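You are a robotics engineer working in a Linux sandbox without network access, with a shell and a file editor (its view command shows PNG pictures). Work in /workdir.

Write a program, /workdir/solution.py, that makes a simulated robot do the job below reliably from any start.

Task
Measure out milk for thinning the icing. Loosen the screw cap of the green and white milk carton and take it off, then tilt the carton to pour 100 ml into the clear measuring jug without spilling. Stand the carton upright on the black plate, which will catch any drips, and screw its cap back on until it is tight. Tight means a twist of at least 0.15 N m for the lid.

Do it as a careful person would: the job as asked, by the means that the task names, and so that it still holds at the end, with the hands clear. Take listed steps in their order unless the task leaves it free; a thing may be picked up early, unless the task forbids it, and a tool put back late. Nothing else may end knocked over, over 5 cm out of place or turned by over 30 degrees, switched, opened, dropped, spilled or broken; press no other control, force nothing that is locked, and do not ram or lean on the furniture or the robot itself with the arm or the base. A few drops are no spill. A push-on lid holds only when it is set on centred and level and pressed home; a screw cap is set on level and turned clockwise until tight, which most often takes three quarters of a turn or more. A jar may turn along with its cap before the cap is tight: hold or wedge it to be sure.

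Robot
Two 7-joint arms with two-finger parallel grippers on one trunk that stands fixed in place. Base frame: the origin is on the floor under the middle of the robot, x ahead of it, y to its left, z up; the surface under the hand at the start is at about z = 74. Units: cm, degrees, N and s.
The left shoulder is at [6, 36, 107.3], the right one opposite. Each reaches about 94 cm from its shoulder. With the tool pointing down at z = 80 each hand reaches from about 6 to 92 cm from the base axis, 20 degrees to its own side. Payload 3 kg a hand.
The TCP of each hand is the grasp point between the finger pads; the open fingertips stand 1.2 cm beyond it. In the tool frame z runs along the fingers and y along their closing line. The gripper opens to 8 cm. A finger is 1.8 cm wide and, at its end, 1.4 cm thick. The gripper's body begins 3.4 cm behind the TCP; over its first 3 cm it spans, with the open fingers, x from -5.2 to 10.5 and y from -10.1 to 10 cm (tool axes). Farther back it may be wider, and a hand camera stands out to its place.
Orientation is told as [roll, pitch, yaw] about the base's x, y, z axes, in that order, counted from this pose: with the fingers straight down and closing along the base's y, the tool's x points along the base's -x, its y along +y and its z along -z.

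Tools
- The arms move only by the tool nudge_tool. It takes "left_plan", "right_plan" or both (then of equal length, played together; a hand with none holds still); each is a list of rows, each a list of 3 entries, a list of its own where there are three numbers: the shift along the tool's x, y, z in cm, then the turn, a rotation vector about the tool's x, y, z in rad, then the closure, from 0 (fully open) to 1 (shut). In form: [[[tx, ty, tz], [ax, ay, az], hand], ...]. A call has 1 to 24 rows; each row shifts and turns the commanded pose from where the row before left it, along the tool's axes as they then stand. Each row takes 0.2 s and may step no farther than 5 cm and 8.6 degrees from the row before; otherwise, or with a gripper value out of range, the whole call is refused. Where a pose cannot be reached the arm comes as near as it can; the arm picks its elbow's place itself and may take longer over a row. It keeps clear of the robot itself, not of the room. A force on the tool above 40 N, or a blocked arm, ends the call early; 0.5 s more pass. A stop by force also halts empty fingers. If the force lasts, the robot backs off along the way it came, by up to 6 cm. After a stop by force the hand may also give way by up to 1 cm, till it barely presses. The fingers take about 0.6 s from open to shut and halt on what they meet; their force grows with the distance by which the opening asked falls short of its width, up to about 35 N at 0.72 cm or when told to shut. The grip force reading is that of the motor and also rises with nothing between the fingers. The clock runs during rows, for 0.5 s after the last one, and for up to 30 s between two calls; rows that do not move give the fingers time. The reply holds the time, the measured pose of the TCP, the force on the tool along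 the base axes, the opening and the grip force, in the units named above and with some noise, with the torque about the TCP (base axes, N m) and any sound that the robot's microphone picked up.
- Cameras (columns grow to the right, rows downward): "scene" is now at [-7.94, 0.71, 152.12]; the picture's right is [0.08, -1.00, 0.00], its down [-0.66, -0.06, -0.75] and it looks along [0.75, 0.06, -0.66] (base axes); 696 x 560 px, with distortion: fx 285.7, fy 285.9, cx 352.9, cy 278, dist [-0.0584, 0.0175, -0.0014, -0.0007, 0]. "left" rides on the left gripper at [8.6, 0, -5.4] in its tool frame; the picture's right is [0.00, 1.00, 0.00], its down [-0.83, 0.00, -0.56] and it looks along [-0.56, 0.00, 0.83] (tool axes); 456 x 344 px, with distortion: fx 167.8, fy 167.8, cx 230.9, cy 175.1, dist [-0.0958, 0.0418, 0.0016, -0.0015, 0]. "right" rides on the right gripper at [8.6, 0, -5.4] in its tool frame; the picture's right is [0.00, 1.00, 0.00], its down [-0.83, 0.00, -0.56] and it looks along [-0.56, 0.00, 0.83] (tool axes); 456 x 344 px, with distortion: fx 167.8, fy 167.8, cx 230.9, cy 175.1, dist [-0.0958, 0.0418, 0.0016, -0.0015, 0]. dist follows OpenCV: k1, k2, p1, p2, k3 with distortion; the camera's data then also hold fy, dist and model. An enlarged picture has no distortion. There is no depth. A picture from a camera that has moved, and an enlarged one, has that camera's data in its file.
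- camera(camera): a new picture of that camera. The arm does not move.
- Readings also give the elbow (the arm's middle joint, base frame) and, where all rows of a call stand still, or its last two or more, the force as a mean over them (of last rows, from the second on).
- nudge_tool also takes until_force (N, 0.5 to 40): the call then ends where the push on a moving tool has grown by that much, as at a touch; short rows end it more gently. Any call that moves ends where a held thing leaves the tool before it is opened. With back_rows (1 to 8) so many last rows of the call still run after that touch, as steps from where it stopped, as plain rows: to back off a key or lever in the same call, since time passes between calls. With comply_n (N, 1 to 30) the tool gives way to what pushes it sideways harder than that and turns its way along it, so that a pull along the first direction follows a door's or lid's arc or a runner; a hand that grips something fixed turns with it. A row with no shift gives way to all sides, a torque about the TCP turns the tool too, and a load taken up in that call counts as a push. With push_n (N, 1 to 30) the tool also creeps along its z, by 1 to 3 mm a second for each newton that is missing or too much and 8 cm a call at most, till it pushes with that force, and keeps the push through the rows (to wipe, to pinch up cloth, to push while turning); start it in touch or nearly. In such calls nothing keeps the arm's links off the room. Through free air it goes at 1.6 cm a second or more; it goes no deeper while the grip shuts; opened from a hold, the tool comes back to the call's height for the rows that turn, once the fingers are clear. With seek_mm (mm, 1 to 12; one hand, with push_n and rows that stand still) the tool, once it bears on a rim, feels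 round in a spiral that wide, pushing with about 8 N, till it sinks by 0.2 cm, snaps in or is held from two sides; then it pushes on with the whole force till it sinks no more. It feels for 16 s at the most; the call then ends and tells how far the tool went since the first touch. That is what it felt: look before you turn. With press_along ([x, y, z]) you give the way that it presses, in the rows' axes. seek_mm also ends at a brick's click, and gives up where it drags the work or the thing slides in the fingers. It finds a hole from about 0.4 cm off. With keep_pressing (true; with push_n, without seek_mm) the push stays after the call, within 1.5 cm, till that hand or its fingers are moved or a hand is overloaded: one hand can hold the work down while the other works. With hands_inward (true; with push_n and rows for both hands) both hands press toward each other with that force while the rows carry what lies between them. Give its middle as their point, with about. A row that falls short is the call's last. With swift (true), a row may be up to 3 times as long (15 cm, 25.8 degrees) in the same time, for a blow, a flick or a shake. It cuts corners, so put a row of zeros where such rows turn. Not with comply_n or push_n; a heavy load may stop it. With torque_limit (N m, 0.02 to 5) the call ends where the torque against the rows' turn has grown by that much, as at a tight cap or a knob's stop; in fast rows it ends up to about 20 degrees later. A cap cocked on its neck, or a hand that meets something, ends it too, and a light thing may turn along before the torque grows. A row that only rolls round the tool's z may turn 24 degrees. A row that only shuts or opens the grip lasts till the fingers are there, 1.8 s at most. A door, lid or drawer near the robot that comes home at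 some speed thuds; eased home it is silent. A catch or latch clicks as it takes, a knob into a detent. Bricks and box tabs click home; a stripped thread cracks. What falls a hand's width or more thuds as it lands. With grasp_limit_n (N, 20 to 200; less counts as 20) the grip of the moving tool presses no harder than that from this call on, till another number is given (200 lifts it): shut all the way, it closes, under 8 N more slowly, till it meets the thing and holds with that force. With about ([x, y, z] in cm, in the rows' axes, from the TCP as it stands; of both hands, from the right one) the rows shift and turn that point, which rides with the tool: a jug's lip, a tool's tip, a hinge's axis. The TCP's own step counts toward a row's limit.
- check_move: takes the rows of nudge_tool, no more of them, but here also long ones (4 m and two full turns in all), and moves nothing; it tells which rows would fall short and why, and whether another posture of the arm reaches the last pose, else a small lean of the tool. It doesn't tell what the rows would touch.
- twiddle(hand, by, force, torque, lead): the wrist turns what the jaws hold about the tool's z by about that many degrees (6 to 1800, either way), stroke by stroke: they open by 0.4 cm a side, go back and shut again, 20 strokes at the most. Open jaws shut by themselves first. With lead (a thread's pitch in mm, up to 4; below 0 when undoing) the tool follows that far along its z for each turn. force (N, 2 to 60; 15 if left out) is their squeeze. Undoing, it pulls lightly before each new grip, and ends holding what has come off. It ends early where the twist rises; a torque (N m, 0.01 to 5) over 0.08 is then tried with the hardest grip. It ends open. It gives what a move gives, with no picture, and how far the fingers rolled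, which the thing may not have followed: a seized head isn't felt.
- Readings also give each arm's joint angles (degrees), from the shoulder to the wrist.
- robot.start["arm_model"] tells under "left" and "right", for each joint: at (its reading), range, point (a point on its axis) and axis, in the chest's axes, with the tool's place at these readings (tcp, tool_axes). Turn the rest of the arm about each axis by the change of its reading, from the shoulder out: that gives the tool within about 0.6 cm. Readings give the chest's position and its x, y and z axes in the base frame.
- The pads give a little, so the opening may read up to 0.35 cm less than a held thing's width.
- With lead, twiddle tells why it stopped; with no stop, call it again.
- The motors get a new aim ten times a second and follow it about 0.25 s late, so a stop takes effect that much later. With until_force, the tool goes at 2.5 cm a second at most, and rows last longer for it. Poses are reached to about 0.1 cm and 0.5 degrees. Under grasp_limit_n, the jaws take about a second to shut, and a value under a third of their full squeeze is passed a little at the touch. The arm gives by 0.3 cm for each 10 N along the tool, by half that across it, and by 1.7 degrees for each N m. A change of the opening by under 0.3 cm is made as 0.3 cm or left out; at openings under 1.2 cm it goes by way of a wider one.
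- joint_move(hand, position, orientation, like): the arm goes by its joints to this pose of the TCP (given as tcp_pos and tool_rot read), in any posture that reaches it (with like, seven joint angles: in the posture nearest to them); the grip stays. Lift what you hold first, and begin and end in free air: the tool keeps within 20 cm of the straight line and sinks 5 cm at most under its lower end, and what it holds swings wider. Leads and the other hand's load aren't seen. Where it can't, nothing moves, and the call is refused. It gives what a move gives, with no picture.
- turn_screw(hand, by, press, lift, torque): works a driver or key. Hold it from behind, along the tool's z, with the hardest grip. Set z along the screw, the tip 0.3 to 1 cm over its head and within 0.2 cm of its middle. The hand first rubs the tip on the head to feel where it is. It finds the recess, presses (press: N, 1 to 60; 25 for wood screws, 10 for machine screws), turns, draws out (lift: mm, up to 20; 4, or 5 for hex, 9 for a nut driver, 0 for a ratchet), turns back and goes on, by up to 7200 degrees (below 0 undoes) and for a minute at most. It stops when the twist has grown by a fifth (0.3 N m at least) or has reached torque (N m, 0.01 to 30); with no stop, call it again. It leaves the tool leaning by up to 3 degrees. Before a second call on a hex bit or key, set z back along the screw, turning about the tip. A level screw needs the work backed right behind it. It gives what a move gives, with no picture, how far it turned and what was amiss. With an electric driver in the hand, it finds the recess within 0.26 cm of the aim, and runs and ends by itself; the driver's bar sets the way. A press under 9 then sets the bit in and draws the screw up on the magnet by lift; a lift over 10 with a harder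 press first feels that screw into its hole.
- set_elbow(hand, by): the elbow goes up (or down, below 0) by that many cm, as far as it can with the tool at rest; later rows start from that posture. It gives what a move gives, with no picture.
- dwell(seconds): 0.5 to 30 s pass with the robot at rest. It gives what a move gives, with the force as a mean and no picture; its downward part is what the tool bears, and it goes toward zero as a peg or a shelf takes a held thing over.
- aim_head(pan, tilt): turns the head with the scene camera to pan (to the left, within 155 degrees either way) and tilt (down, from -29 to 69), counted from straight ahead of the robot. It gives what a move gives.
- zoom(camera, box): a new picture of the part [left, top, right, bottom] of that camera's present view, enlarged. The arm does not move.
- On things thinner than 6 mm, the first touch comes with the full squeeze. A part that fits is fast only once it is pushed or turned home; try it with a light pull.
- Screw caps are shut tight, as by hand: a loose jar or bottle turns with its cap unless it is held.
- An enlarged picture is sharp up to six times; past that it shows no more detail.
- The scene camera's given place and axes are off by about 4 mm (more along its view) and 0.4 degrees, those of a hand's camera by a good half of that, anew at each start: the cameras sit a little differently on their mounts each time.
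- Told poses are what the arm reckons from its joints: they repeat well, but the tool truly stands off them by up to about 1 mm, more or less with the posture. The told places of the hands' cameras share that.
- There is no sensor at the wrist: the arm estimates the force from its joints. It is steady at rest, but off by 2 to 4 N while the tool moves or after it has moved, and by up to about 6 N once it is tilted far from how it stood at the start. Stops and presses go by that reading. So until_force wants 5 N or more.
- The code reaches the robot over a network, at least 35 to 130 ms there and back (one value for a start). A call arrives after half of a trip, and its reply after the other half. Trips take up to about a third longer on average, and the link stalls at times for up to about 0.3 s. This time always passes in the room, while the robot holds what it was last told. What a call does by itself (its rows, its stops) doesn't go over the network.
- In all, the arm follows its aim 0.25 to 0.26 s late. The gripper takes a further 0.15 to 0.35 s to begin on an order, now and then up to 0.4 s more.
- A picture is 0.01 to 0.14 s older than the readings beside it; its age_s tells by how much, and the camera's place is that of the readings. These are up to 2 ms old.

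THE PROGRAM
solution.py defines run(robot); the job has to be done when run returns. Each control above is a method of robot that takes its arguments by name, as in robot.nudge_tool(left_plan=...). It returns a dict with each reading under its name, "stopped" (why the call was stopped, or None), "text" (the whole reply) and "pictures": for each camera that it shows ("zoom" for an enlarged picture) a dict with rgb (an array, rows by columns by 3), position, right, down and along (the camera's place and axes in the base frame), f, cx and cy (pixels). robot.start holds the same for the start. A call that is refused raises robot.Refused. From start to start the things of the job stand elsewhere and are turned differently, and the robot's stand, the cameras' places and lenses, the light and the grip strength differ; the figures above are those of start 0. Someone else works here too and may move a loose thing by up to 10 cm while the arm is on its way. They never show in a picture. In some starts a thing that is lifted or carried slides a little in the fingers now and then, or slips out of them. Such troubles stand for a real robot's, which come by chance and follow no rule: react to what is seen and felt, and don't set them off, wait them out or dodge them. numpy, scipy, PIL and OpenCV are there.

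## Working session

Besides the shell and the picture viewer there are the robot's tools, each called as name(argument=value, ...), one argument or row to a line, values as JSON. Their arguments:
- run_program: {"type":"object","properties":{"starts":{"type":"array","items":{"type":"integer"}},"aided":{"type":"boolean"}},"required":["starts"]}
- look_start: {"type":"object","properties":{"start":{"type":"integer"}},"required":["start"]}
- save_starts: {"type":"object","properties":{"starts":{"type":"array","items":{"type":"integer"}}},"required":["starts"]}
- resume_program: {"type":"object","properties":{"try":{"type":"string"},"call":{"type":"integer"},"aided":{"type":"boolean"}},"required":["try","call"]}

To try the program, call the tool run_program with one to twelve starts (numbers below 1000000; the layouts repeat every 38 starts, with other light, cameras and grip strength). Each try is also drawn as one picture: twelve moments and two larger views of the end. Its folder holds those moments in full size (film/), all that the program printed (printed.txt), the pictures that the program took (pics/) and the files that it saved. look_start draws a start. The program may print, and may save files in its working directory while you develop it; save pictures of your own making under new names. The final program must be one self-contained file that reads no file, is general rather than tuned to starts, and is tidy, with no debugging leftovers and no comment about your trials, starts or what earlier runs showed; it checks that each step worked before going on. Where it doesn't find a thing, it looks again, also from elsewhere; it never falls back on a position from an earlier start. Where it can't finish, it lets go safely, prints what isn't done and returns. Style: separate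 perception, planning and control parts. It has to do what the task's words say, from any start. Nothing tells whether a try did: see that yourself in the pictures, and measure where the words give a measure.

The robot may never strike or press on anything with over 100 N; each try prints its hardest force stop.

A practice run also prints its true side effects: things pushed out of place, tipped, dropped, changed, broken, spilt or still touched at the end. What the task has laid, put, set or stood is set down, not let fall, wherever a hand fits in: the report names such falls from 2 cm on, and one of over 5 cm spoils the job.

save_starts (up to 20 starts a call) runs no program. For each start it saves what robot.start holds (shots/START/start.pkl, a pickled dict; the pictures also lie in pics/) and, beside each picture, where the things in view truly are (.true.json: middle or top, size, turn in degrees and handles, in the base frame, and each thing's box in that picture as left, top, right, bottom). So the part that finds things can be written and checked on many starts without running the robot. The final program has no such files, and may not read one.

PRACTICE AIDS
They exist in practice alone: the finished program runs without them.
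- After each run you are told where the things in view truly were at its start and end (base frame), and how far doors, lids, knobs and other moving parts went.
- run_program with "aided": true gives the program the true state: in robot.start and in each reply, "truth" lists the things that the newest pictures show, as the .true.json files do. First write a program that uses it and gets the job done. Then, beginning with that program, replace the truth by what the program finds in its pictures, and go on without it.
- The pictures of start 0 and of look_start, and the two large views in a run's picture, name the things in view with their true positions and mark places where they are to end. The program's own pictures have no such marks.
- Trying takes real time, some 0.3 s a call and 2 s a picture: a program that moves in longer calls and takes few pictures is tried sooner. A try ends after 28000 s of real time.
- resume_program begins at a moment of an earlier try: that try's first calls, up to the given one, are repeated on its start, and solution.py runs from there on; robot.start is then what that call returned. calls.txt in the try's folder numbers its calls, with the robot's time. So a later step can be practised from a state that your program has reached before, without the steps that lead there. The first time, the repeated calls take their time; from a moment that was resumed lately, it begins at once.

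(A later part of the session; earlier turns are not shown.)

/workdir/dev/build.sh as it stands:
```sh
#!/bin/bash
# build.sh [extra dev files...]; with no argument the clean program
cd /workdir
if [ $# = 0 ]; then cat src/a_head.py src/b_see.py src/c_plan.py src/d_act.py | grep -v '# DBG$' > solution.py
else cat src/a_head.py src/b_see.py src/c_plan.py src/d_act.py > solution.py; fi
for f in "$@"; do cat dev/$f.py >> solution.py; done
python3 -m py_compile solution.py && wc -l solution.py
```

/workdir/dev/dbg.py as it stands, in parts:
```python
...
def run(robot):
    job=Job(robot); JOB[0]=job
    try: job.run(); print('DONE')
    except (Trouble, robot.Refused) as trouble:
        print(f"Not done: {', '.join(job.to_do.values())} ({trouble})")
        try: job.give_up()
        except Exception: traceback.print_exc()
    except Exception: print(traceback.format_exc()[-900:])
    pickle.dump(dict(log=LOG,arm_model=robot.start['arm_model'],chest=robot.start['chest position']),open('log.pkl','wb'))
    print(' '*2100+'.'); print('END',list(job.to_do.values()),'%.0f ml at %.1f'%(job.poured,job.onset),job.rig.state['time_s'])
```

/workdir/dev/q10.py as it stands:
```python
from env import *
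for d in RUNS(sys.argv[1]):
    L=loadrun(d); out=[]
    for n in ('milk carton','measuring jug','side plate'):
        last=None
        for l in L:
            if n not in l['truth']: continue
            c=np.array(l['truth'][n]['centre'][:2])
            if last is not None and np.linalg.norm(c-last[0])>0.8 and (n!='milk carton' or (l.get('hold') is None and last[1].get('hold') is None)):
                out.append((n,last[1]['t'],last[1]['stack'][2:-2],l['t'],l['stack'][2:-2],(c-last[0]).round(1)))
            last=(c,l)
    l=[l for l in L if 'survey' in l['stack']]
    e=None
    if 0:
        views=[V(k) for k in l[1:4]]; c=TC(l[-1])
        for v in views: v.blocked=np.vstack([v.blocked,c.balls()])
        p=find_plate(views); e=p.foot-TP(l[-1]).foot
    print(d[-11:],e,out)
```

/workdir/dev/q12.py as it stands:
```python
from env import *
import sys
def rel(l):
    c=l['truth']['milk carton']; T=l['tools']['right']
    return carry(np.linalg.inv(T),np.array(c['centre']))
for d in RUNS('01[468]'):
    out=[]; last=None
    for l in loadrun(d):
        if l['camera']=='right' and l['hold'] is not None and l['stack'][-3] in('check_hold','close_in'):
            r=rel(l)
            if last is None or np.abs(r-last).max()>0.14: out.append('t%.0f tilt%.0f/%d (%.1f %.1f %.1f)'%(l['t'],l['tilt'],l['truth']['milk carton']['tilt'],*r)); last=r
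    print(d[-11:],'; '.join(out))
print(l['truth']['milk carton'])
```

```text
                                                                                                                                                                                                                                                                                                                                                                                                                                                                                                                                                                                                                                                                                                                                                                                                                                                                                                                                                                                                                                                                                                                                                                                                                                                                                                                                                                                                                                                                                                                                                                                                                                                                                                                                                                                                                                                                                                                                                                                                                                                                                                                                                                                    .
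END [] 103 ml at 84.7 476.7

start 95: the program ran to its end; ended at 405 s after 272 calls; force stops 0; side effects: none; picture: runs/022_start95/film.png
truly, at the start (base frame, cm): milk carton middle [66.3, -6.5, 85.6], turned -173.0 degrees; measuring jug middle [67.3, -31.6, 81.2], turned 68.0 degrees; side plate middle [69.0, 14.0, 75.0], turned 90.0 degrees; lid middle [66.3, -6.5, 97.1], turned -173.0 degrees
truly, at the end (base frame, cm): milk carton middle [69.3, 13.7, 86.3], turned 175.0 degrees; measuring jug middle [67.3, -31.6, 81.2], turned 68.0 degrees; side plate middle [69.1, 14.0, 75.0], turned 90.0 degrees; lid middle [69.3, 13.7, 97.7], turned 169.0 degrees; teaspoon middle [63.0, 28.5, 74.7], turned -180.0 degrees; teaspoon middle [61.2, 32.1, 74.7], turned 178.0 degrees; teaspoon middle [63.4, 35.7, 74.7], turned 176.0 degrees
] q [ 88  27 -40 101 -96  53 -51] F [1.5, 1.2, -1.8] M [-0.07, 0.12, -0.33] o 7.96 
 405.0 look_at_carton True Carton(foot=array([69.34, 13.61, 74.6 ]), yaw=-5.258282603335611) TRUE milk [69.3, 13.7] y175 t0 z[74.6, 97.9]
 405.0 look_at_plate Plate(foot=array([69.05, 13.9 , 74.  ])) same True TRUE side [69.1, 14.0] y90 t0 z[74.0, 76.0]
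 405.0 stands_on_plate True
DONE
                                                                                                                                                                                                                                                                                                                                                                                                                                                                                                                                                                                                                                                                                                                                                                                                                                                                                                                                                                                                                                                                                                                                                                                                                                                                                                                                                                                                                                                                                                                                                                                                                                                                                                                                                                                                                                                                                                                                                                                                                                                                                                                                                                                    .
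END [] 97 ml at 84.7 405.0

start 96: the program ran to its end; ended at 443 s after 290 calls; force stops 0; side effects: none; picture: runs/022_start96/film.png
truly, at the start (base frame, cm): milk carton middle [62.6, -6.4, 85.6], turned 5.0 degrees; measuring jug middle [57.5, -39.6, 81.2], turned -172.0 degrees; side plate middle [60.8, 16.2, 75.0], turned 164.0 degrees; lid middle [62.6, -6.4, 97.1], turned 5.0 degrees; teaspoon middle [63.0, 33.5, 74.7], turned -180.0 degrees; teaspoon middle [61.2, 37.1, 74.7], turned 178.0 degrees
truly, at the end (base frame, cm): milk carton middle [61.2, 15.9, 86.3], turned -1.0 degrees; measuring jug middle [57.5, -39.6, 81.2], turned -172.0 degrees; side plate middle [60.8, 16.2, 75.0], turned 164.0 degrees; lid middle [61.2, 15.9, 97.7], turned -137.0 degrees; teaspoon middle [63.0, 33.5, 74.7], turned -180.0 degrees
76   15  -16  112 -105   65  -49] F [-2.1, 1.4, 0.2] M [0.21, 0.49, 0.01] o 7.94 
 442.6 look_at_carton True Carton(foot=array([61.14, 16.1 , 74.6 ]), yaw=-0.5332234553332413) TRUE milk [61.2, 15.9] y-1 t0 z[74.6, 97.9]
 442.6 look_at_plate Plate(foot=array([60.75, 15.93, 74.  ])) same True TRUE side [60.8, 16.2] y164 t0 z[74.0, 76.0]
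 442.6 stands_on_plate True
DONE
                                                                                                                                                                                                                                                                                                                                                                                                                                                                                                                                                                                                                                                                                                                                                                                                                                                                                                                                                                                                                                                                                                                                                                                                                                                                                                                                                                                                                                                                                                                                                                                                                                                                                                                                                                                                                                                                                                                                                                                                                                                                                                                                                                                    .
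END [] 100 ml at 86.1 442.6

start 99: the program ran to its end; ended at 386 s after 257 calls; force stops 0; side effects: none; picture: runs/022_start99/film.png
truly, at the start (base frame, cm): milk carton middle [63.8, -9.2, 85.6], turned 1.0 degrees; measuring jug middle [68.1, -32.1, 81.2], turned -16.0 degrees; side plate middle [72.0, 20.2, 75.0], turned -178.0 degrees; lid middle [63.8, -9.2, 97.1], turned 1.0 degrees; teaspoon middle [68.0, 33.5, 74.7], turned -180.0 degrees; teaspoon middle [66.2, 37.1, 74.7], turned 178.0 degrees; teaspoon middle [68.4, 40.7, 74.7], turned 176.0 degrees
truly, at the end (base frame, cm): milk carton middle [72.8, 20.5, 86.3], turned 5.0 degrees; measuring jug middle [68.1, -32.1, 81.2], turned -16.0 degrees; side plate middle [72.0, 20.2, 75.0], turned -178.0 degrees; lid middle [72.8, 20.5, 97.7], turned -14.0 degrees; teaspoon middle [68.0, 33.5, 74.7], turned -180.0 degrees; teaspoon middle [66.2, 37.1, 74.7], turned 178.0 degrees; teaspoon middle [68.4, 40.7, 74.7], turned 176.0 degrees
 q [ 91  41 -54  89 -93  33 -47] F [-2.1, -1.5, -1.6] M [-0.01, 0.05, -0.25] o 7.95 
 385.4 look_at_carton True Carton(foot=array([72.9 , 20.54, 74.6 ]), yaw=5.739937527673913) TRUE milk [72.8, 20.5] y5 t0 z[74.6, 97.9]
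 385.4 look_at_plate Plate(foot=array([72.12, 20.46, 74.  ])) same True TRUE side [72.0, 20.2] y-178 t0 z[74.0, 76.0]
 385.4 stands_on_plate True
DONE
                                                                                                                                                                                                                                                                                                                                                                                                                                                                                                                                                                                                                                                                                                                                                                                                                                                                                                                                                                                                                                                                                                                                                                                                                                                                                                                                                                                                                                                                                                                                                                                                                                                                                                                                                                                                                                                                                                                                                                                                                                                                                                                                                                                    .
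END [] 98 ml at 86.5 385.4

start 100: the program ran to its end; ended at 376 s after 252 calls; force stops 0; side effects: none; picture: runs/022_start100/film.png
truly, at the start (base frame, cm): milk carton middle [54.4, 4.9, 85.6], turned 76.0 degrees; measuring jug middle [62.2, -28.7, 81.2], turned -5.0 degrees; side plate middle [64.0, 24.0, 75.0], turned 90.0 degrees; lid middle [54.4, 4.9, 97.1], turned 76.0 degrees; teaspoon middle [58.0, 38.5, 74.7], turned -180.0 degrees
truly, at the end (base frame, cm): milk carton middle [64.6, 24.2, 86.3], turned 92.0 degrees; measuring jug middle [62.2, -28.7, 81.2], turned -5.0 degrees; side plate middle [64.0, 24.0, 75.0], turned 90.0 degrees; lid middle [64.6, 24.2, 97.7], turned -2.0 degrees; teaspoon middle [58.0, 38.5, 74.7], turned -180.0 degrees; teaspoon middle [56.2, 42.1, 74.7], turned 178.0 degrees
[  66   27   -6   94 -105   62  -55] F [-3.0, -0.2, 3.1] M [0.12, 0.14, -0.1] o 7.94 
 375.6 look_at_carton True Carton(foot=array([64.65, 24.26, 74.6 ]), yaw=2.571168303635873) TRUE milk [64.6, 24.2] y92 t0 z[74.6, 97.9]
 375.6 look_at_plate Plate(foot=array([64.13, 23.66, 74.  ])) same True TRUE side [64.0, 24.0] y90 t0 z[74.0, 76.0]
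 375.6 stands_on_plate True
DONE
                                                                                                                                                                                                                                                                                                                                                                                                                                                                                                                                                                                                                                                                                                                                                                                                                                                                                                                                                                                                                                                                                                                                                                                                                                                                                                                                                                                                                                                                                                                                                                                                                                                                                                                                                                                                                                                                                                                                                                                                                                                                                                                                                                                    .
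END [] 98 ml at 85.4 375.6

start 101: the program ran to its end; ended at 392 s after 271 calls; force stops 0; side effects: none; picture: runs/022_start101/film.png
truly, at the start (base frame, cm): milk carton middle [70.5, 13.9, 85.6], turned 99.0 degrees; measuring jug middle [50.9, -28.8, 81.2], turned 83.0 degrees; side plate middle [52.3, 10.8, 75.0], turned 178.0 degrees; lid middle [70.5, 13.9, 97.1], turned 99.0 degrees; lid middle [56.0, 50.5, 80.6], turned 90.0 degrees; teaspoon middle [56.2, 32.1, 74.7], turned 178.0 degrees; teaspoon middle [58.4, 35.7, 74.7], turned 176.0 degrees; teaspoon middle [58.0, 28.5, 74.7], turned -180.0 degrees; take-home box middle [56.0, 50.5, 77.4], turned 90.0 degrees
truly, at the end (base frame, cm): milk carton middle [52.0, 10.8, 86.3], turned 92.0 degrees; measuring jug middle [50.9, -28.8, 81.2], turned 83.0 degrees; side plate middle [52.3, 10.8, 75.0], turned 178.0 degrees; lid middle [52.0, 10.8, 97.7], turned 108.0 degrees; teaspoon middle [58.0, 28.5, 74.7], turned -180.0 degrees; teaspoon middle [56.2, 32.1, 74.7], turned 178.0 degrees
2.04, 10.6 , 74.6 ]), yaw=1.5371791124553131) TRUE milk [52.0, 10.8] y92 t0 z[74.6, 97.9]
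    nudge_tool 391.9 left [53.09, 16.87, 115.79] q [ 10  -9  13 116  -4  74 -74] F [-0.8, -0.4, 0.2] M [0.04, 0.1, -0.14] o 7.97 
 391.9 look_at_plate Plate(foot=array([52.06, 10.8 , 74.  ])) same True TRUE side [52.3, 10.8] y178 t0 z[74.0, 76.0]
 391.9 stands_on_plate True
DONE
                                                                                                                                                                                                                                                                                                                                                                                                                                                                                                                                                                                                                                                                                                                                                                                                                                                                                                                                                                                                                                                                                                                                                                                                                                                                                                                                                                                                                                                                                                                                                                                                                                                                                                                                                                                                                                                                                                                                                                                                                                                                                                                                                                                    .
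END [] 100 ml at 86.6 391.9
```

View /workdir/runs/022_start80/film.png

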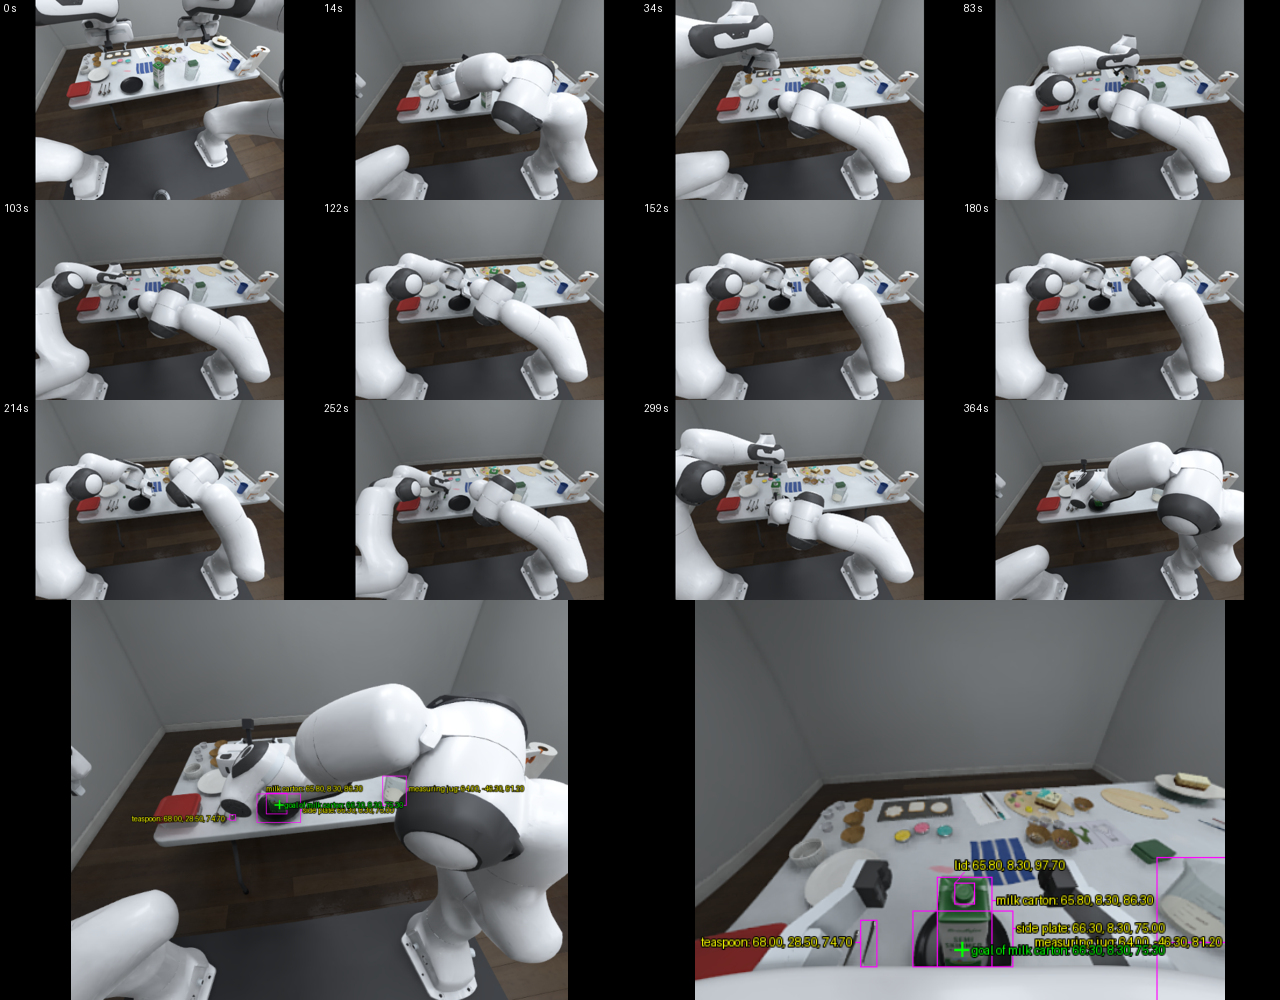

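```bash
cd /workdir; cp solution.py dev/sol_022.py; sed -i "s/print(' '\*2100+'.'); //" dev/dbg.py; cat >> dev/dbg.py <<'EOF'
EOF
cd dev; python3 q12.py 2>&1 | tail -14; python3 q10.py '022*' 2>&1 | tail -20; grep -h '^!!\|let_go\|shift_carton' ../runs/022*/printed.txt | cut -c1-100 | head -40
```

```text
/016_start8 t30 tilt0/0 (3.1 0.1 0.3)
018_start76 t30 tilt0/0 (3.2 -0.0 0.5); t306 tilt0/0 (3.2 -0.0 0.3)
018_start77 t28 tilt0/0 (3.2 0.0 0.3); t67 tilt0/0 (3.2 -0.0 0.5)
018_start78 t29 tilt0/0 (3.1 -0.0 0.2)
018_start79 t29 tilt0/0 (-8.6 -0.0 0.5); t68 tilt0/0 (3.2 -0.0 0.6); t351 tilt0/2 (3.0 -0.1 0.7); t372 tilt0/0 (3.2 -0.1 0.6)
018_start80 t29 tilt0/0 (3.1 -0.0 0.5); t119 tilt0/4 (2.8 0.0 0.7); t227 tilt0/8 (2.6 -0.0 1.0); t232 tilt0/14 (1.7 0.0 1.2)
018_start81 t29 tilt0/0 (3.1 0.0 0.6)
018_start82 t29 tilt0/0 (3.1 0.1 0.4); t118 tilt0/4 (-1.4 0.1 0.0); t149 tilt0/0 (3.1 0.1 0.4); t178 tilt45/45 (3.3 0.0 0.4); t324 tilt0/0 (3.1 0.2 0.4); t326 tilt0/2 (2.9 0.1 0.5); t358 tilt0/0 (3.2 0.1 0.2)
018_start83 t30 tilt0/0 (3.1 0.0 0.5)
018_start84 t29 tilt0/0 (3.1 -0.0 0.5); t304 tilt0/0 (3.2 0.0 0.4)
018_start86 t27 tilt0/0 (3.1 0.0 0.3)
018_start91 t29 tilt0/0 (3.1 0.1 0.2); t68 tilt0/0 (3.2 0.0 0.4); t299 tilt0/2 (2.9 0.1 0.5)
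018_start93 t31 tilt0/0 (3.0 -0.0 0.3); t122 tilt0/1 (2.9 -0.1 0.4); t284 tilt0/3 (2.7 -0.0 0.6); t305 tilt0/0 (3.2 -0.0 0.6)
{'name': 'milk carton', 'centre': [58.6, 14.0, 86.3], 'size': [6.9, 6.9, 23.3], 'yaw': 180.0, 'tilt': 0, 'foot_top_z': [74.6, 97.9]}
22_start100 None []
22_start101 None []
022_start78 None [('side plate', 391.2, ['stand_on_plate', 'g', 'look_at_plate', 'look_again', 'close_up'], 396.9, ['stand_on_plate', 'g', 'pick_cap', 'g', 'look_at_cap'], array([ 1.9, -5.8]))]
022_start79 None []
022_start80 None []
022_start83 None []
022_start86 None []
022_start91 None []
022_start94 None []
022_start95 None []
022_start96 None []
022_start99 None []
!! check_hold Slipped()
 184.2 shift_carton 
 184.2 let_go 
!! check_hold Slipped()
 233.2 shift_carton 
 233.2 let_go 
  52.7 shift_carton 
 347.8 let_go 
  46.7 shift_carton 
  51.2 shift_carton 
  51.6 shift_carton 
 345.1 let_go 
 313.0 let_go 
```

```bash
cd /workdir; dev/build.sh dbg
```

```text
2090 solution.py
```

run_program(
  starts=[102,103,104,105,106,107,108,109,110,111,112,113],
  aided=true,
)

```text
start 102: the program ran to its end; ended at 378 s after 246 calls; force stops 0; side effects: none; picture: runs/023_start102/film.png
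truly, at the start (base frame, cm): milk carton middle [52.9, 8.4, 85.6], turned 145.0 degrees; measuring jug middle [62.4, -18.2, 81.2], turned -86.0 degrees; side plate middle [69.0, 19.0, 75.0], turned 90.0 degrees; lid middle [52.9, 8.4, 97.1], turned 145.0 degrees; teaspoon middle [63.0, 33.5, 74.7], turned -180.0 degrees; teaspoon middle [61.2, 37.1, 74.7], turned 178.0 degrees
truly, at the end (base frame, cm): milk carton middle [68.6, 19.4, 86.3], turned 177.0 degrees; measuring jug middle [62.4, -18.2, 81.2], turned -86.0 degrees; side plate middle [69.0, 19.0, 75.0], turned 90.0 degrees; lid middle [68.6, 19.4, 97.7], turned 145.0 degrees; teaspoon middle [63.0, 33.5, 74.7], turned -180.0 degrees; teaspoon middle [61.2, 37.1, 74.7], turned 178.0 degrees; teaspoon middle [63.4, 40.7, 74.7], turned 176.0 degrees
y([-0.06, -0.03,  0.88]), np.float64(1.9421211144450488)) [0.02 0.02]
 305.4 held_cap [-0.06 -0.03  0.88] None [0.02 0.02] TRUE lid [68.7, 19.3] y54 t0 z[102.8, 103.9]
    nudge_tool 307.7 left [68.69, 19.43, 100.3] q [ 13  21   2 100  -1  59  20] F [-0.5, -0.6, 1.2] M [0.2, -0.11, -0.03] o 2.58 
    nudge_tool 308.7 left [68.68, 19.45, 99.84] q [ 13  21   2 101  -1  58  20] F [0.0, -1.3, 0.5] M [0.24, -0.08, 0.02] o 2.58 
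    nudge_tool 326.4 left [68.57, 19.44, 98.82] q [ 13  22   2 102  -2  57  20] F [-0.7, -0.56, 6.07] M [0.27, -0.22, -0.05] o 2.58 ['the left tool went since the first touch: [-0.1, 0.01, 0.0]']
    nudge_tool 327.4 left [68.57, 19.48, 98.83] q [ 13  22   2 102  -1  56  21] F [1.4, -1.3, 6.5] M [0.61, -0.08, -0.09] o 2.58 
    twiddle 361.8 left [68.68, 19.46, 98.51] q [  7  22   8 102  -2  56 -16] F [0.35, -1.0, 1.62] M [0.18, -0.07, -0.07] o 4.12 ['fingers rolled: 274.0', 'strokes: 5', 'stopped: the twist at the wrist rose to the torque asked for']
 361.8 screw_on the twist at the wrist rose to the torque asked for None [0.02 0.02] TRUE lid [68.8, 19.4] y145 t1 z[97.2, 98.3]
    nudge_tool 363.4 left [68.68, 19.47, 98.5] q [  7  22   8 102  -2  56 -16] F [0.16, -0.51, 1.85] M [0.19, -0.07, -0.07] o 8.0 
    nudge_tool 366.0 left [68.62, 19.5, 104.23] q [  7  19   8  98  -2  64 -16] F [0.6, -1.1, 1.5] M [0.21, -0.04, -0.16] o 8.0 
       . neck_shown 0.32 [0.02 0.02]
 366.0 recap True TRUE milk [68.7, 19.4] y177 t0 z[74.6, 98.0]; lid [68.8, 19.4] y145 t0 z[97.2, 98.3]
    nudge_tool 367.7 left [68.57, 19.5, 113.97] q [  7  16   9  87  -1  77 -16] F [-0.4, 0.0, 0.0] M [0.04, -0.08, 0.07] o 8.0 
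    joint_move 370.3 left [32.93, 50.01, 119.97] q [-23 -47  -3 140  -2  86 -25] F [-0.2, -2.3, 0.2] M [0.18, -0.11, 0.05] o 8.0 
    nudge_tool 371.9 right [68.63, 19.39, 83.14] q [  63   72  -21   64 -101   55  -36] F [-6.33, -1.47, -1.67] M [0.09, -0.35, 0.45] o 7.96 
    nudge_tool 375.2 right [59.18, 19.78, 83.05] q [  73   62  -20   82 -100   62  -30] F [-3.2, -2.4, -0.8] M [0.13, -0.34, 0.4] o 7.96 
    nudge_tool 377.8 right [59.21, 19.81, 114.08] q [ 75  29 -23  93 -99  57 -54] F [-4.5, -3.0, -2.4] M [0.12, -0.6, 0.47] o 7.96 
 377.8 look_at_carton True Carton(foot=array([68.73, 19.57, 74.6 ]), yaw=-2.6623937057754077) TRUE milk [68.6, 19.4] y177 t0 z[74.6, 97.9]
 377.8 look_at_plate Plate(foot=array([68.46, 19.33, 74.  ])) same True TRUE side [69.0, 19.0] y90 t0 z[74.0, 76.0]
 377.8 stands_on_plate True
DONE
END [] 101 ml at 84.3 377.8

start 103: the program ran to its end; ended at 381 s after 258 calls; force stops 0; side effects: none; picture: runs/023_start103/film.png
truly, at the start (base frame, cm): milk carton middle [63.2, 1.1, 85.6], turned 133.0 degrees; measuring jug middle [72.9, -24.9, 81.2], turned 17.0 degrees; side plate middle [67.5, 21.5, 75.0], turned -84.0 degrees; lid middle [63.2, 1.1, 97.1], turned 133.0 degrees
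truly, at the end (base frame, cm): milk carton middle [68.0, 21.4, 86.3], turned 179.0 degrees; measuring jug middle [72.9, -24.9, 81.2], turned 17.0 degrees; side plate middle [67.5, 21.5, 75.0], turned -84.0 degrees; lid middle [68.0, 21.4, 97.7], turned 111.0 degrees; teaspoon middle [68.0, 38.5, 74.7], turned -180.0 degrees; teaspoon middle [66.2, 42.1, 74.7], turned 178.0 degrees
_hand (array([-0.02,  0.04,  0.91]), np.float64(1.0589784638749296)) [0.02 0.02]
 316.3 held_cap [-0.02  0.04  0.91] None [0.02 0.02] TRUE lid [67.8, 21.4] y22 t0 z[102.8, 103.9]
    nudge_tool 318.5 left [67.88, 21.41, 100.38] q [ 12  19   2 104  -1  58  21] F [2.2, 0.3, 0.8] M [-0.12, 0.27, 0.16] o 2.62 
    nudge_tool 319.4 left [67.82, 21.35, 99.78] q [ 11  19   2 104   0  57  20] F [1.4, 2.0, -0.7] M [-0.29, 0.27, 0.24] o 2.62 
    nudge_tool 337.0 left [68.08, 21.41, 98.87] q [ 12  20   2 104  -1  56  20] F [0.36, 1.04, 5.53] M [-0.08, 0.17, 0.06] o 2.62 ['the left tool went since the first touch: [0.18, 0.1, -0.44]']
    nudge_tool 338.0 left [68.0, 21.45, 98.89] q [ 12  20   2 104  -1  56  20] F [4.0, 1.0, 4.4] M [-0.13, 0.17, -0.06] o 2.62 
    twiddle 364.9 left [67.94, 21.39, 98.56] q [  5  20   9 104  -4  57 -29] F [2.43, -0.06, 0.83] M [-0.04, 0.36, 0.2] o 4.13 ['fingers rolled: 281.0', 'strokes: 4', 'stopped: the twist at the wrist rose to the torque asked for']
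 364.9 screw_on the twist at the wrist rose to the torque asked for None [0.02 0.02] TRUE lid [67.8, 21.5] y111 t1 z[97.2, 98.3]
    nudge_tool 366.6 left [67.94, 21.39, 98.56] q [  5  20   9 104  -4  57 -29] F [2.47, 0.1, 0.89] M [-0.03, 0.34, 0.19] o 8.0 
    nudge_tool 369.2 left [67.91, 21.41, 104.2] q [  5  17   9 100  -3  64 -30] F [0.9, 0.2, -0.8] M [-0.05, 0.18, -0.12] o 8.0 
       . neck_shown 0.34 [0.02 0.02]
 369.2 recap True TRUE milk [67.9, 21.5] y179 t1 z[74.6, 98.0]; lid [67.8, 21.5] y111 t1 z[97.2, 98.3]
    nudge_tool 370.9 left [67.87, 21.42, 113.92] q [  5  14  10  90  -2  77 -30] F [-0.5, -0.4, -0.7] M [-0.05, 0.07, 0.09] o 8.0 
    joint_move 373.4 left [32.95, 50.0, 119.97] q [-23 -47  -3 140  -2  86 -25] F [1.9, -1.0, -0.5] M [0.11, 0.11, 0.09] o 8.0 
    nudge_tool 374.9 right [67.9, 21.45, 83.1] q [  62   73  -18   61 -103   56  -38] F [0.09, 3.12, 1.31] M [0.49, -0.12, -0.31] o 7.94 
    nudge_tool 378.5 right [58.39, 21.6, 83.15] q [  72   62  -17   80 -102   63  -32] F [0.2, 2.7, 1.0] M [0.3, -0.07, -0.11] o 7.94 
    nudge_tool 381.0 right [58.39, 21.75, 114.0] q [  73   30  -19   91 -100   58  -55] F [0.1, 4.0, 1.6] M [0.44, 0.05, -0.38] o 7.94 
 381.0 look_at_carton True Carton(foot=array([68.05, 21.32, 74.6 ]), yaw=88.94673942259384) TRUE milk [68.0, 21.4] y179 t0 z[74.6, 97.9]
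 381.0 look_at_plate Plate(foot=array([67.38, 21.53, 74.  ])) same True TRUE side [67.5, 21.5] y-84 t0 z[74.0, 76.0]
 381.0 stands_on_plate True
DONE
END [] 98 ml at 85.8 381.0

start 104: the program ran to its end; ended at 399 s after 267 calls; force stops 0; side effects: none; picture: runs/023_start104/film.png
truly, at the start (base frame, cm): milk carton middle [51.0, -5.7, 85.6], turned 23.0 degrees; measuring jug middle [61.9, -31.1, 81.2], turned 169.0 degrees; side plate middle [58.9, 17.0, 75.0], turned -1.0 degrees; lid middle [51.0, -5.7, 97.1], turned 23.0 degrees
truly, at the end (base frame, cm): milk carton middle [58.8, 16.7, 86.3], turned 91.0 degrees; measuring jug middle [61.9, -31.1, 81.2], turned 169.0 degrees; side plate middle [58.9, 17.0, 75.0], turned -1.0 degrees; lid middle [58.8, 16.7, 97.7], turned -55.0 degrees; teaspoon middle [58.0, 33.5, 74.7], turned -180.0 degrees; teaspoon middle [56.2, 37.1, 74.7], turned 178.0 degrees
ay([0.1 , 0.02, 0.7 ]), np.float64(2.9371458673042694)) [0.03 0.02]
 334.8 held_cap [0.1  0.02 0.7 ] None [0.03 0.02] TRUE lid [58.8, 16.8] y-143 t0 z[102.8, 104.0]
    nudge_tool 337.1 left [58.76, 16.87, 100.2] q [ 11   7  10 121  -1  52  21] F [0.6, -2.3, 0.6] M [0.22, -0.01, 0.06] o 2.63 
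    nudge_tool 338.1 left [58.68, 16.88, 99.53] q [ 11   7  10 121  -1  52  21] F [0.2, -2.1, 1.2] M [0.16, -0.03, 0.06] o 2.63 
    nudge_tool 355.4 left [58.85, 16.65, 98.81] q [ 11   8   9 121  -2  51  21] F [0.02, -0.26, 5.81] M [0.0, 0.15, -0.15] o 2.63 ['the left tool went since the first touch: [0.15, -0.2, -0.42]']
    nudge_tool 356.3 left [58.8, 16.74, 98.78] q [ 11   8   9 121  -2  51  21] F [2.1, 0.3, 5.5] M [-0.05, 0.1, -0.2] o 2.63 
    twiddle 383.5 left [58.73, 16.81, 98.48] q [  8   8  12 122  -2  51 -25] F [-0.89, -1.56, 0.95] M [0.13, -0.06, -0.05] o 4.16 ['fingers rolled: 265.0', 'strokes: 4', 'stopped: the twist at the wrist rose to the torque asked for']
 383.5 screw_on the twist at the wrist rose to the torque asked for None [0.03 0.02] TRUE lid [58.8, 16.8] y-54 t0 z[97.2, 98.3]
    nudge_tool 385.0 left [58.73, 16.8, 98.48] q [  8   8  12 122  -2  51 -25] F [-0.86, -1.62, 0.94] M [0.13, -0.07, -0.05] o 7.96 
    nudge_tool 387.6 left [58.77, 16.77, 104.19] q [  8   4  12 118  -1  58 -25] F [-0.8, -1.6, 0.0] M [0.33, -0.12, -0.01] o 7.96 
       . neck_shown 0.32 [0.03 0.02]
 387.6 recap True TRUE milk [58.8, 16.8] y91 t0 z[74.6, 97.9]; lid [58.8, 16.8] y-54 t0 z[97.2, 98.3]
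    nudge_tool 389.2 left [58.79, 16.78, 114.01] q [  8   0  12 108   0  72 -26] F [0.7, -0.4, -1.6] M [0.03, 0.06, -0.03] o 7.96 
    joint_move 391.5 left [32.98, 50.02, 119.96] q [-23 -47  -3 140  -2  86 -25] F [-1.4, -0.8, 1.4] M [0.02, -0.17, 0.02] o 7.96 
    nudge_tool 392.8 right [58.78, 16.82, 83.08] q [  83   62  -33   91 -100   53  -21] F [0.3, 0.21, -0.39] M [-0.07, -0.09, 0.28] o 7.96 
    nudge_tool 396.1 right [49.35, 16.63, 83.08] q [ 92  55 -31 104 -97  60 -20] F [1.4, -0.2, -0.4] M [-0.1, -0.17, 0.32] o 7.96 
    nudge_tool 398.7 right [49.16, 16.54, 114.03] q [ 101   17  -42  114 -101   60  -48] F [-0.1, 0.6, -0.7] M [-0.11, -0.25, 0.16] o 7.96 
 398.7 look_at_carton True Carton(foot=array([58.97, 16.62, 74.6 ]), yaw=0.44620897092644723) TRUE milk [58.8, 16.7] y91 t0 z[74.6, 97.9]
 398.7 look_at_plate Plate(foot=array([58.64, 16.9 , 74.  ])) same True TRUE side [58.9, 17.0] y-1 t0 z[74.0, 76.0]
 398.7 stands_on_plate True
DONE
END [] 101 ml at 86.7 398.7

start 105: the program ran to its end; ended at 383 s after 233 calls; force stops 0; side effects: none; picture: runs/023_start105/film.png
truly, at the start (base frame, cm): milk carton middle [62.8, -5.4, 85.6], turned -177.0 degrees; measuring jug middle [64.0, -46.8, 81.2], turned -28.0 degrees; side plate middle [74.0, 19.0, 75.0], turned 90.0 degrees; lid middle [62.8, -5.4, 97.1], turned -178.0 degrees
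truly, at the end (base frame, cm): milk carton middle [74.6, 19.2, 86.3], turned -169.0 degrees; measuring jug middle [64.0, -46.8, 81.2], turned -27.0 degrees; side plate middle [74.1, 19.0, 75.0], turned 90.0 degrees; lid middle [74.6, 19.1, 97.7], turned 172.0 degrees; teaspoon middle [68.0, 33.5, 74.7], turned -180.0 degrees; teaspoon middle [66.2, 37.1, 74.7], turned 178.0 degrees
array([-0.01, -0.04,  0.8 ]), np.float64(2.1819669756009517)) [0.03 0.02]
 316.7 held_cap [-0.01 -0.04  0.8 ] None [0.03 0.02] TRUE lid [74.5, 19.2] y81 t0 z[102.8, 103.9]
    nudge_tool 319.1 left [74.52, 19.12, 100.24] q [14 32  0 84  0 65 20] F [0.4, 2.2, 0.4] M [-0.27, 0.09, -0.09] o 2.6 
    nudge_tool 320.1 left [74.63, 19.13, 99.66] q [13 32  0 84  0 64 20] F [0.8, 1.4, 0.4] M [-0.19, 0.33, -0.08] o 2.6 
    nudge_tool 337.9 left [74.64, 19.22, 98.85] q [13 32  1 85  0 63 19] F [0.88, 1.99, 5.91] M [-0.25, 0.28, -0.19] o 2.6 ['the left tool went since the first touch: [0.04, 0.07, 0.0]']
    nudge_tool 339.0 left [74.66, 19.19, 98.84] q [13 32  0 84  0 63 20] F [-0.3, 0.1, 5.8] M [-0.58, 0.31, -0.24] o 2.6 
    twiddle 366.0 left [74.58, 19.14, 98.53] q [  4  34  13  84  -9  64 -56] F [0.68, 2.47, -0.68] M [-0.29, 0.05, -0.23] o 4.14 ['fingers rolled: 260.0', 'strokes: 4', 'stopped: the twist at the wrist rose to the torque asked for']
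 366.0 screw_on the twist at the wrist rose to the torque asked for None [0.03 0.02] TRUE lid [74.6, 19.2] y172 t0 z[97.2, 98.3]
    nudge_tool 367.6 left [74.58, 19.14, 98.53] q [  4  34  13  84  -9  64 -56] F [0.83, 2.53, -0.69] M [-0.28, 0.07, -0.22] o 7.99 
    nudge_tool 370.0 left [74.61, 19.15, 104.12] q [  4  31  14  80  -8  71 -57] F [2.4, 1.4, -1.7] M [-0.06, 0.2, -0.24] o 7.99 
       . neck_shown 0.35000000000000003 [0.03 0.02]
 370.0 recap True TRUE milk [74.6, 19.2] y-169 t0 z[74.6, 97.9]; lid [74.6, 19.2] y172 t0 z[97.2, 98.3]
    nudge_tool 371.9 left [74.66, 19.12, 114.03] q [  5  31  14  66  -8  85 -58] F [0.5, 2.3, -1.0] M [-0.22, 0.09, -0.29] o 7.99 
    joint_move 374.9 left [32.95, 50.02, 120.01] q [-23 -47  -3 140  -2  86 -25] F [2.0, 0.4, -0.7] M [-0.07, 0.22, -0.42] o 7.99 
    nudge_tool 376.3 right [74.53, 19.19, 83.15] q [  49   74  -11   54 -127   45  -30] F [0.54, -2.83, -0.79] M [-0.02, -0.18, 0.22] o 7.99 
    nudge_tool 379.7 right [65.2, 17.4, 83.16] q [  60   59  -13   85 -129   56  -20] F [-0.1, -1.0, 0.7] M [-0.07, -0.11, 0.28] o 7.99 
    nudge_tool 382.3 right [65.16, 17.45, 114.05] q [  60   27  -16   92 -121   41  -43] F [1.9, -2.6, -0.2] M [-0.07, -0.09, 0.44] o 7.99 
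 382.3 look_at_carton True Carton(foot=array([74.56, 19.2 , 74.6 ]), yaw=11.50459684920487) TRUE milk [74.6, 19.2] y-169 t0 z[74.6, 97.9]
 382.3 look_at_plate Plate(foot=array([73.93, 19.07, 74.  ])) same True TRUE side [74.1, 19.0] y90 t0 z[74.0, 76.0]
 382.3 stands_on_plate True
DONE
END [] 98 ml at 82.2 382.3

start 106: the program ran to its end; ended at 406 s after 266 calls; force stops 1, the hardest at 40 N; side effects: none; picture: runs/023_start106/film.png
truly, at the start (base frame, cm): milk carton middle [55.6, -19.7, 85.6], turned -180.0 degrees; measuring jug middle [62.6, -50.8, 81.2], turned -116.0 degrees; side plate middle [60.1, 7.2, 75.0], turned -126.0 degrees; lid middle [55.6, -19.7, 97.1], turned -180.0 degrees
truly, at the end (base frame, cm): milk carton middle [60.3, 6.9, 86.3], turned 174.0 degrees; measuring jug middle [62.6, -50.8, 81.2], turned -116.0 degrees; side plate middle [60.2, 7.2, 75.0], turned -126.0 degrees; lid middle [60.3, 6.9, 97.7], turned -138.0 degrees
5 ['stops so far: 1, the hardest at 40 N']
    nudge_tool 355.3 left [60.18, 6.94, 98.88] q [ 36  17  -8 109   3  55  19] F [0.69, -0.03, 5.78] M [0.06, -0.06, 0.01] o 2.65 ['the left tool went since the first touch: [-0.16, -0.14, -0.42]', 'stops so far: 1, the hardest at 40 N']
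    nudge_tool 356.3 left [60.2, 6.98, 98.88] q [ 35  17  -8 109   3  55  16] F [0.2, 1.2, 4.9] M [0.04, -0.13, 0.02] o 2.65 ['stops so far: 1, the hardest at 40 N']
    twiddle 389.9 left [60.19, 7.02, 98.54] q [ 25  17   3 110  -1  54 -18] F [-1.18, 0.62, 1.07] M [-0.1, -0.17, -0.05] o 4.15 ['stops so far: 1, the hardest at 40 N', 'fingers rolled: 265.0', 'strokes: 5', 'stopped: the twist at the wrist rose to the torque asked for']
 389.9 screw_on the twist at the wrist rose to the torque asked for None [0.03 0.02] TRUE lid [60.3, 6.9] y-138 t0 z[97.2, 98.3]
    nudge_tool 391.4 left [60.2, 7.03, 98.54] q [ 25  17   3 110  -1  54 -18] F [-1.19, 0.51, 1.07] M [-0.11, -0.18, -0.06] o 8.0 ['stops so far: 1, the hardest at 40 N']
    nudge_tool 393.8 left [60.16, 7.06, 104.11] q [ 25  13   4 106  -1  62 -19] F [-0.2, 0.6, -1.0] M [-0.27, -0.01, -0.07] o 8.0 ['stops so far: 1, the hardest at 40 N']
       . neck_shown 0.37 [0.03 0.02]
 393.8 recap True TRUE milk [60.3, 6.9] y174 t0 z[74.6, 97.9]; lid [60.3, 6.9] y-138 t0 z[97.2, 98.3]
    nudge_tool 395.6 left [60.14, 7.07, 114.02] q [ 24  10   4  96  -1  75 -19] F [0.4, -0.2, -0.5] M [0.03, 0.15, -0.12] o 8.0 ['stops so far: 1, the hardest at 40 N']
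    joint_move 397.9 left [33.01, 50.01, 120.03] q [-23 -47  -3 140  -2  86 -25] F [0.2, -1.2, 1.0] M [0.03, 0.11, -0.13] o 8.0 ['stops so far: 1, the hardest at 40 N']
    nudge_tool 399.5 right [60.26, 6.94, 83.02] q [ 92  64 -47 103 -94  46 -14] F [1.81, 0.15, -3.56] M [-0.19, -0.19, 0.0] o 7.95 ['stops so far: 1, the hardest at 40 N']
    nudge_tool 402.9 right [50.85, 7.86, 83.06] q [102  58 -44 114 -89  53 -14] F [3.2, 1.1, -4.1] M [-0.1, -0.05, -0.03] o 7.95 ['stops so far: 1, the hardest at 40 N']
    nudge_tool 405.5 right [50.77, 7.9, 114.02] q [ 126   14  -71  124 -100   60  -46] F [1.3, 1.2, -4.7] M [-0.25, -0.15, -0.22] o 7.95 ['stops so far: 1, the hardest at 40 N']
 405.5 look_at_carton True Carton(foot=array([60.32,  7.01, 74.6 ]), yaw=84.08512836125803) TRUE milk [60.3, 6.9] y174 t0 z[74.6, 97.9]
 405.5 look_at_plate Plate(foot=array([59.99,  7.04, 74.  ])) same True TRUE side [60.2, 7.2] y-126 t0 z[74.0, 76.0]
 405.5 stands_on_plate True
DONE
END [] 98 ml at 85.7 405.5

start 107: the program ran to its end; ended at 377 s after 247 calls; force stops 0; side effects: none; picture: runs/023_start107/film.png
truly, at the start (base frame, cm): milk carton middle [63.3, 8.5, 85.6], turned -82.0 degrees; measuring jug middle [61.9, -17.4, 81.2], turned 70.0 degrees; side plate middle [64.0, 24.0, 75.0], turned 90.0 degrees; lid middle [63.3, 8.5, 97.1], turned -82.0 degrees; teaspoon middle [58.0, 38.5, 74.7], turned -180.0 degrees; teaspoon middle [56.2, 42.1, 74.7], turned 178.0 degrees
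truly, at the end (base frame, cm): milk carton middle [64.4, 24.5, 86.3], turned -87.0 degrees; measuring jug middle [61.9, -17.4, 81.2], turned 70.0 degrees; side plate middle [64.0, 24.0, 75.0], turned 90.0 degrees; lid middle [64.4, 24.5, 97.7], turned -134.0 degrees; teaspoon middle [58.0, 38.5, 74.7], turned -180.0 degrees; teaspoon middle [56.2, 42.1, 74.7], turned 178.0 degrees
-0.09, -0.01,  0.86]), np.float64(1.0210766038254298)) [0.02 0.02]
 313.7 held_cap [-0.09 -0.01  0.86] None [0.02 0.02] TRUE lid [64.2, 24.2] y134 t0 z[102.8, 103.9]
    nudge_tool 315.9 left [64.16, 24.27, 100.34] q [ 18  12  -7 114   2  54  19] F [1.2, 3.5, 3.7] M [-0.31, 0.11, 0.17] o 2.59 
    nudge_tool 316.9 left [64.15, 24.25, 99.68] q [ 18  12  -7 114   2  54  19] F [0.3, 3.9, 3.2] M [-0.44, 0.0, 0.08] o 2.59 
    nudge_tool 334.2 left [64.35, 24.24, 98.9] q [ 17  13  -6 114   2  53  18] F [1.02, 3.06, 7.56] M [-0.35, 0.29, 0.06] o 2.59 ['the left tool went since the first touch: [0.2, -0.01, -0.44]']
    nudge_tool 335.2 left [64.33, 24.26, 98.9] q [ 17  13  -6 114   2  53  19] F [1.6, 0.3, 7.7] M [-0.41, -0.1, 0.06] o 2.59 
    twiddle 361.6 left [64.21, 24.31, 98.6] q [ 10  13   1 114  -1  53 -21] F [1.81, 2.5, 2.15] M [-0.28, 0.16, 0.22] o 4.13 ['fingers rolled: 271.0', 'strokes: 4', 'stopped: the twist at the wrist rose to the torque asked for']
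 361.6 screw_on the twist at the wrist rose to the torque asked for None [0.02 0.02] TRUE lid [64.3, 24.3] y-136 t0 z[97.2, 98.3]
    nudge_tool 363.1 left [64.21, 24.31, 98.6] q [ 10  13   1 114  -1  53 -21] F [1.45, 3.19, 2.08] M [-0.29, 0.16, 0.22] o 8.0 
    nudge_tool 365.5 left [64.2, 24.3, 104.19] q [ 10  10   1 110  -1  61 -21] F [0.2, 2.4, 0.6] M [-0.19, 0.03, 0.03] o 8.0 
       . neck_shown 0.35000000000000003 [0.02 0.02]
 365.5 recap True TRUE milk [64.3, 24.3] y-88 t0 z[74.6, 98.0]; lid [64.3, 24.3] y-136 t0 z[97.2, 98.3]
    nudge_tool 367.2 left [64.2, 24.28, 114.02] q [ 10   6   2 100  -1  74 -22] F [1.3, 2.7, 1.0] M [-0.05, 0.03, 0.01] o 8.0 
    joint_move 369.4 left [32.99, 49.98, 119.98] q [-23 -47  -3 140  -2  86 -25] F [1.8, 2.0, 1.2] M [-0.04, 0.18, 0.09] o 8.0 
    nudge_tool 370.8 right [64.28, 24.27, 83.04] q [  59   70   -7   64 -112   62  -38] F [-2.58, 1.85, -2.04] M [0.02, -0.33, -0.48] o 7.95 
    nudge_tool 374.2 right [54.8, 23.93, 83.08] q [  67   60   -6   83 -110   70  -32] F [-2.9, 1.7, -3.0] M [0.29, -0.4, -0.54] o 7.95 
    nudge_tool 376.7 right [54.74, 24.0, 114.02] q [  66   28   -6   93 -105   62  -55] F [-1.7, 2.0, -3.4] M [0.17, -0.58, -0.56] o 7.95 
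 376.7 look_at_carton True Carton(foot=array([64.36, 24.55, 74.6 ]), yaw=3.530190122821684) TRUE milk [64.4, 24.5] y-87 t0 z[74.6, 97.9]
 376.7 look_at_plate Plate(foot=array([63.95, 24.03, 74.  ])) same True TRUE side [64.0, 24.0] y90 t0 z[74.0, 76.0]
 376.7 stands_on_plate True
DONE
END [] 98 ml at 84.3 376.7

start 108: the program ran to its end; ended at 436 s after 270 calls; force stops 0; side effects: none; picture: runs/023_start108/film.png
truly, at the start (base frame, cm): milk carton middle [58.1, -10.2, 85.6], turned -145.0 degrees; measuring jug middle [64.8, -33.0, 81.2], turned -56.0 degrees; side plate middle [59.9, 14.5, 75.0], turned -85.0 degrees; lid middle [58.1, -10.2, 97.1], turned -146.0 degrees
truly, at the end (base frame, cm): milk carton middle [60.1, 14.5, 86.3], turned -90.0 degrees; measuring jug middle [64.8, -33.0, 81.2], turned -56.0 degrees; side plate middle [59.9, 14.5, 75.0], turned -85.0 degrees; lid middle [60.1, 14.5, 97.7], turned 41.0 degrees; teaspoon middle [63.0, 33.5, 74.7], turned -180.0 degrees
    . cap_in_hand (array([-0.21,  0.08,  0.96]), np.float64(0.6401821508646814)) [0.03 0.02]
 362.9 held_cap [-0.21  0.08  0.96] None [0.03 0.02] TRUE lid [60.1, 14.5] y-48 t0 z[102.8, 103.9]
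    nudge_tool 365.4 left [60.07, 14.66, 100.39] q [-13  12  36 116  -9  54  26] F [0.0, -0.7, 1.0] M [0.03, -0.04, 0.14] o 2.6 
    nudge_tool 366.5 left [60.05, 14.54, 99.81] q [-13  12  36 117  -9  54  26] F [-0.8, -1.0, 0.7] M [0.15, -0.09, 0.15] o 2.6 
    nudge_tool 384.3 left [60.07, 14.58, 98.88] q [-11  13  34 117  -9  52  25] F [0.22, -1.09, 5.73] M [0.06, 0.19, -0.09] o 2.6 ['the left tool went since the first touch: [0.03, 0.03, 0.0]']
    nudge_tool 385.4 left [60.09, 14.62, 98.89] q [-11  13  34 117  -9  52  26] F [-1.8, -3.1, 5.4] M [-0.04, 0.2, -0.06] o 2.6 
    twiddle 419.2 left [60.07, 14.53, 98.56] q [ -8  13  31 117  -8  52 -10] F [0.4, -0.83, 1.2] M [0.08, 0.07, -0.05] o 4.1 ['fingers rolled: 269.0', 'strokes: 5', 'stopped: the twist at the wrist rose to the torque asked for']
 419.2 screw_on the twist at the wrist rose to the torque asked for None [0.03 0.02] TRUE lid [60.1, 14.5] y41 t0 z[97.2, 98.3]
    nudge_tool 420.8 left [60.07, 14.53, 98.56] q [ -8  13  31 117  -8  52 -10] F [0.41, -0.51, 1.37] M [0.08, 0.06, -0.06] o 8.0 
    nudge_tool 423.5 left [60.05, 14.57, 104.24] q [ -9   8  31 114  -5  59 -13] F [1.9, -0.2, -1.0] M [0.06, 0.28, -0.22] o 8.0 
       . neck_shown 0.32 [0.03 0.02]
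 423.5 recap True TRUE milk [60.1, 14.5] y-91 t0 z[74.6, 97.9]; lid [60.1, 14.5] y41 t0 z[97.2, 98.3]
    nudge_tool 425.4 left [60.02, 14.57, 114.0] q [ -8   4  31 104  -2  72 -15] F [1.7, 0.3, -0.2] M [-0.04, 0.22, -0.14] o 8.0 
    joint_move 427.8 left [32.94, 50.02, 120.01] q [-23 -47  -3 140  -2  86 -25] F [0.6, -0.3, -1.7] M [0.1, 0.16, -0.17] o 8.0 
    nudge_tool 429.5 right [60.08, 14.44, 83.08] q [ 87  65 -42  93 -95  48 -20] F [2.48, -0.15, 0.05] M [0.13, -0.09, -0.13] o 7.96 
    nudge_tool 433.0 right [50.6, 14.65, 83.17] q [ 97  58 -39 105 -92  55 -19] F [2.0, 1.9, -0.3] M [0.09, -0.05, -0.3] o 7.96 
    nudge_tool 435.6 right [50.67, 14.48, 113.92] q [112  20 -56 115 -98  55 -47] F [2.3, 1.3, 0.1] M [-0.01, -0.15, -0.12] o 7.96 
 435.6 look_at_carton True Carton(foot=array([60.  , 14.37, 74.6 ]), yaw=-0.15504535019814464) TRUE milk [60.1, 14.5] y-90 t0 z[74.6, 97.9]
 435.6 look_at_plate Plate(foot=array([59.62, 14.63, 74.  ])) same True TRUE side [59.9, 14.5] y-85 t0 z[74.0, 76.0]
 435.6 stands_on_plate True
DONE
END [] 97 ml at 86.2 435.6

start 109: the program ran to its end; ended at 405 s after 275 calls; force stops 0; side effects: none; picture: runs/023_start109/film.png
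truly, at the start (base frame, cm): milk carton middle [57.6, -5.9, 85.6], turned 61.0 degrees; measuring jug middle [59.8, -36.3, 81.2], turned 16.0 degrees; side plate middle [80.4, 19.7, 75.0], turned 3.0 degrees; lid middle [57.6, -5.9, 97.1], turned 61.0 degrees; teaspoon middle [63.0, 33.5, 74.7], turned -180.0 degrees; teaspoon middle [61.2, 37.1, 74.7], turned 178.0 degrees
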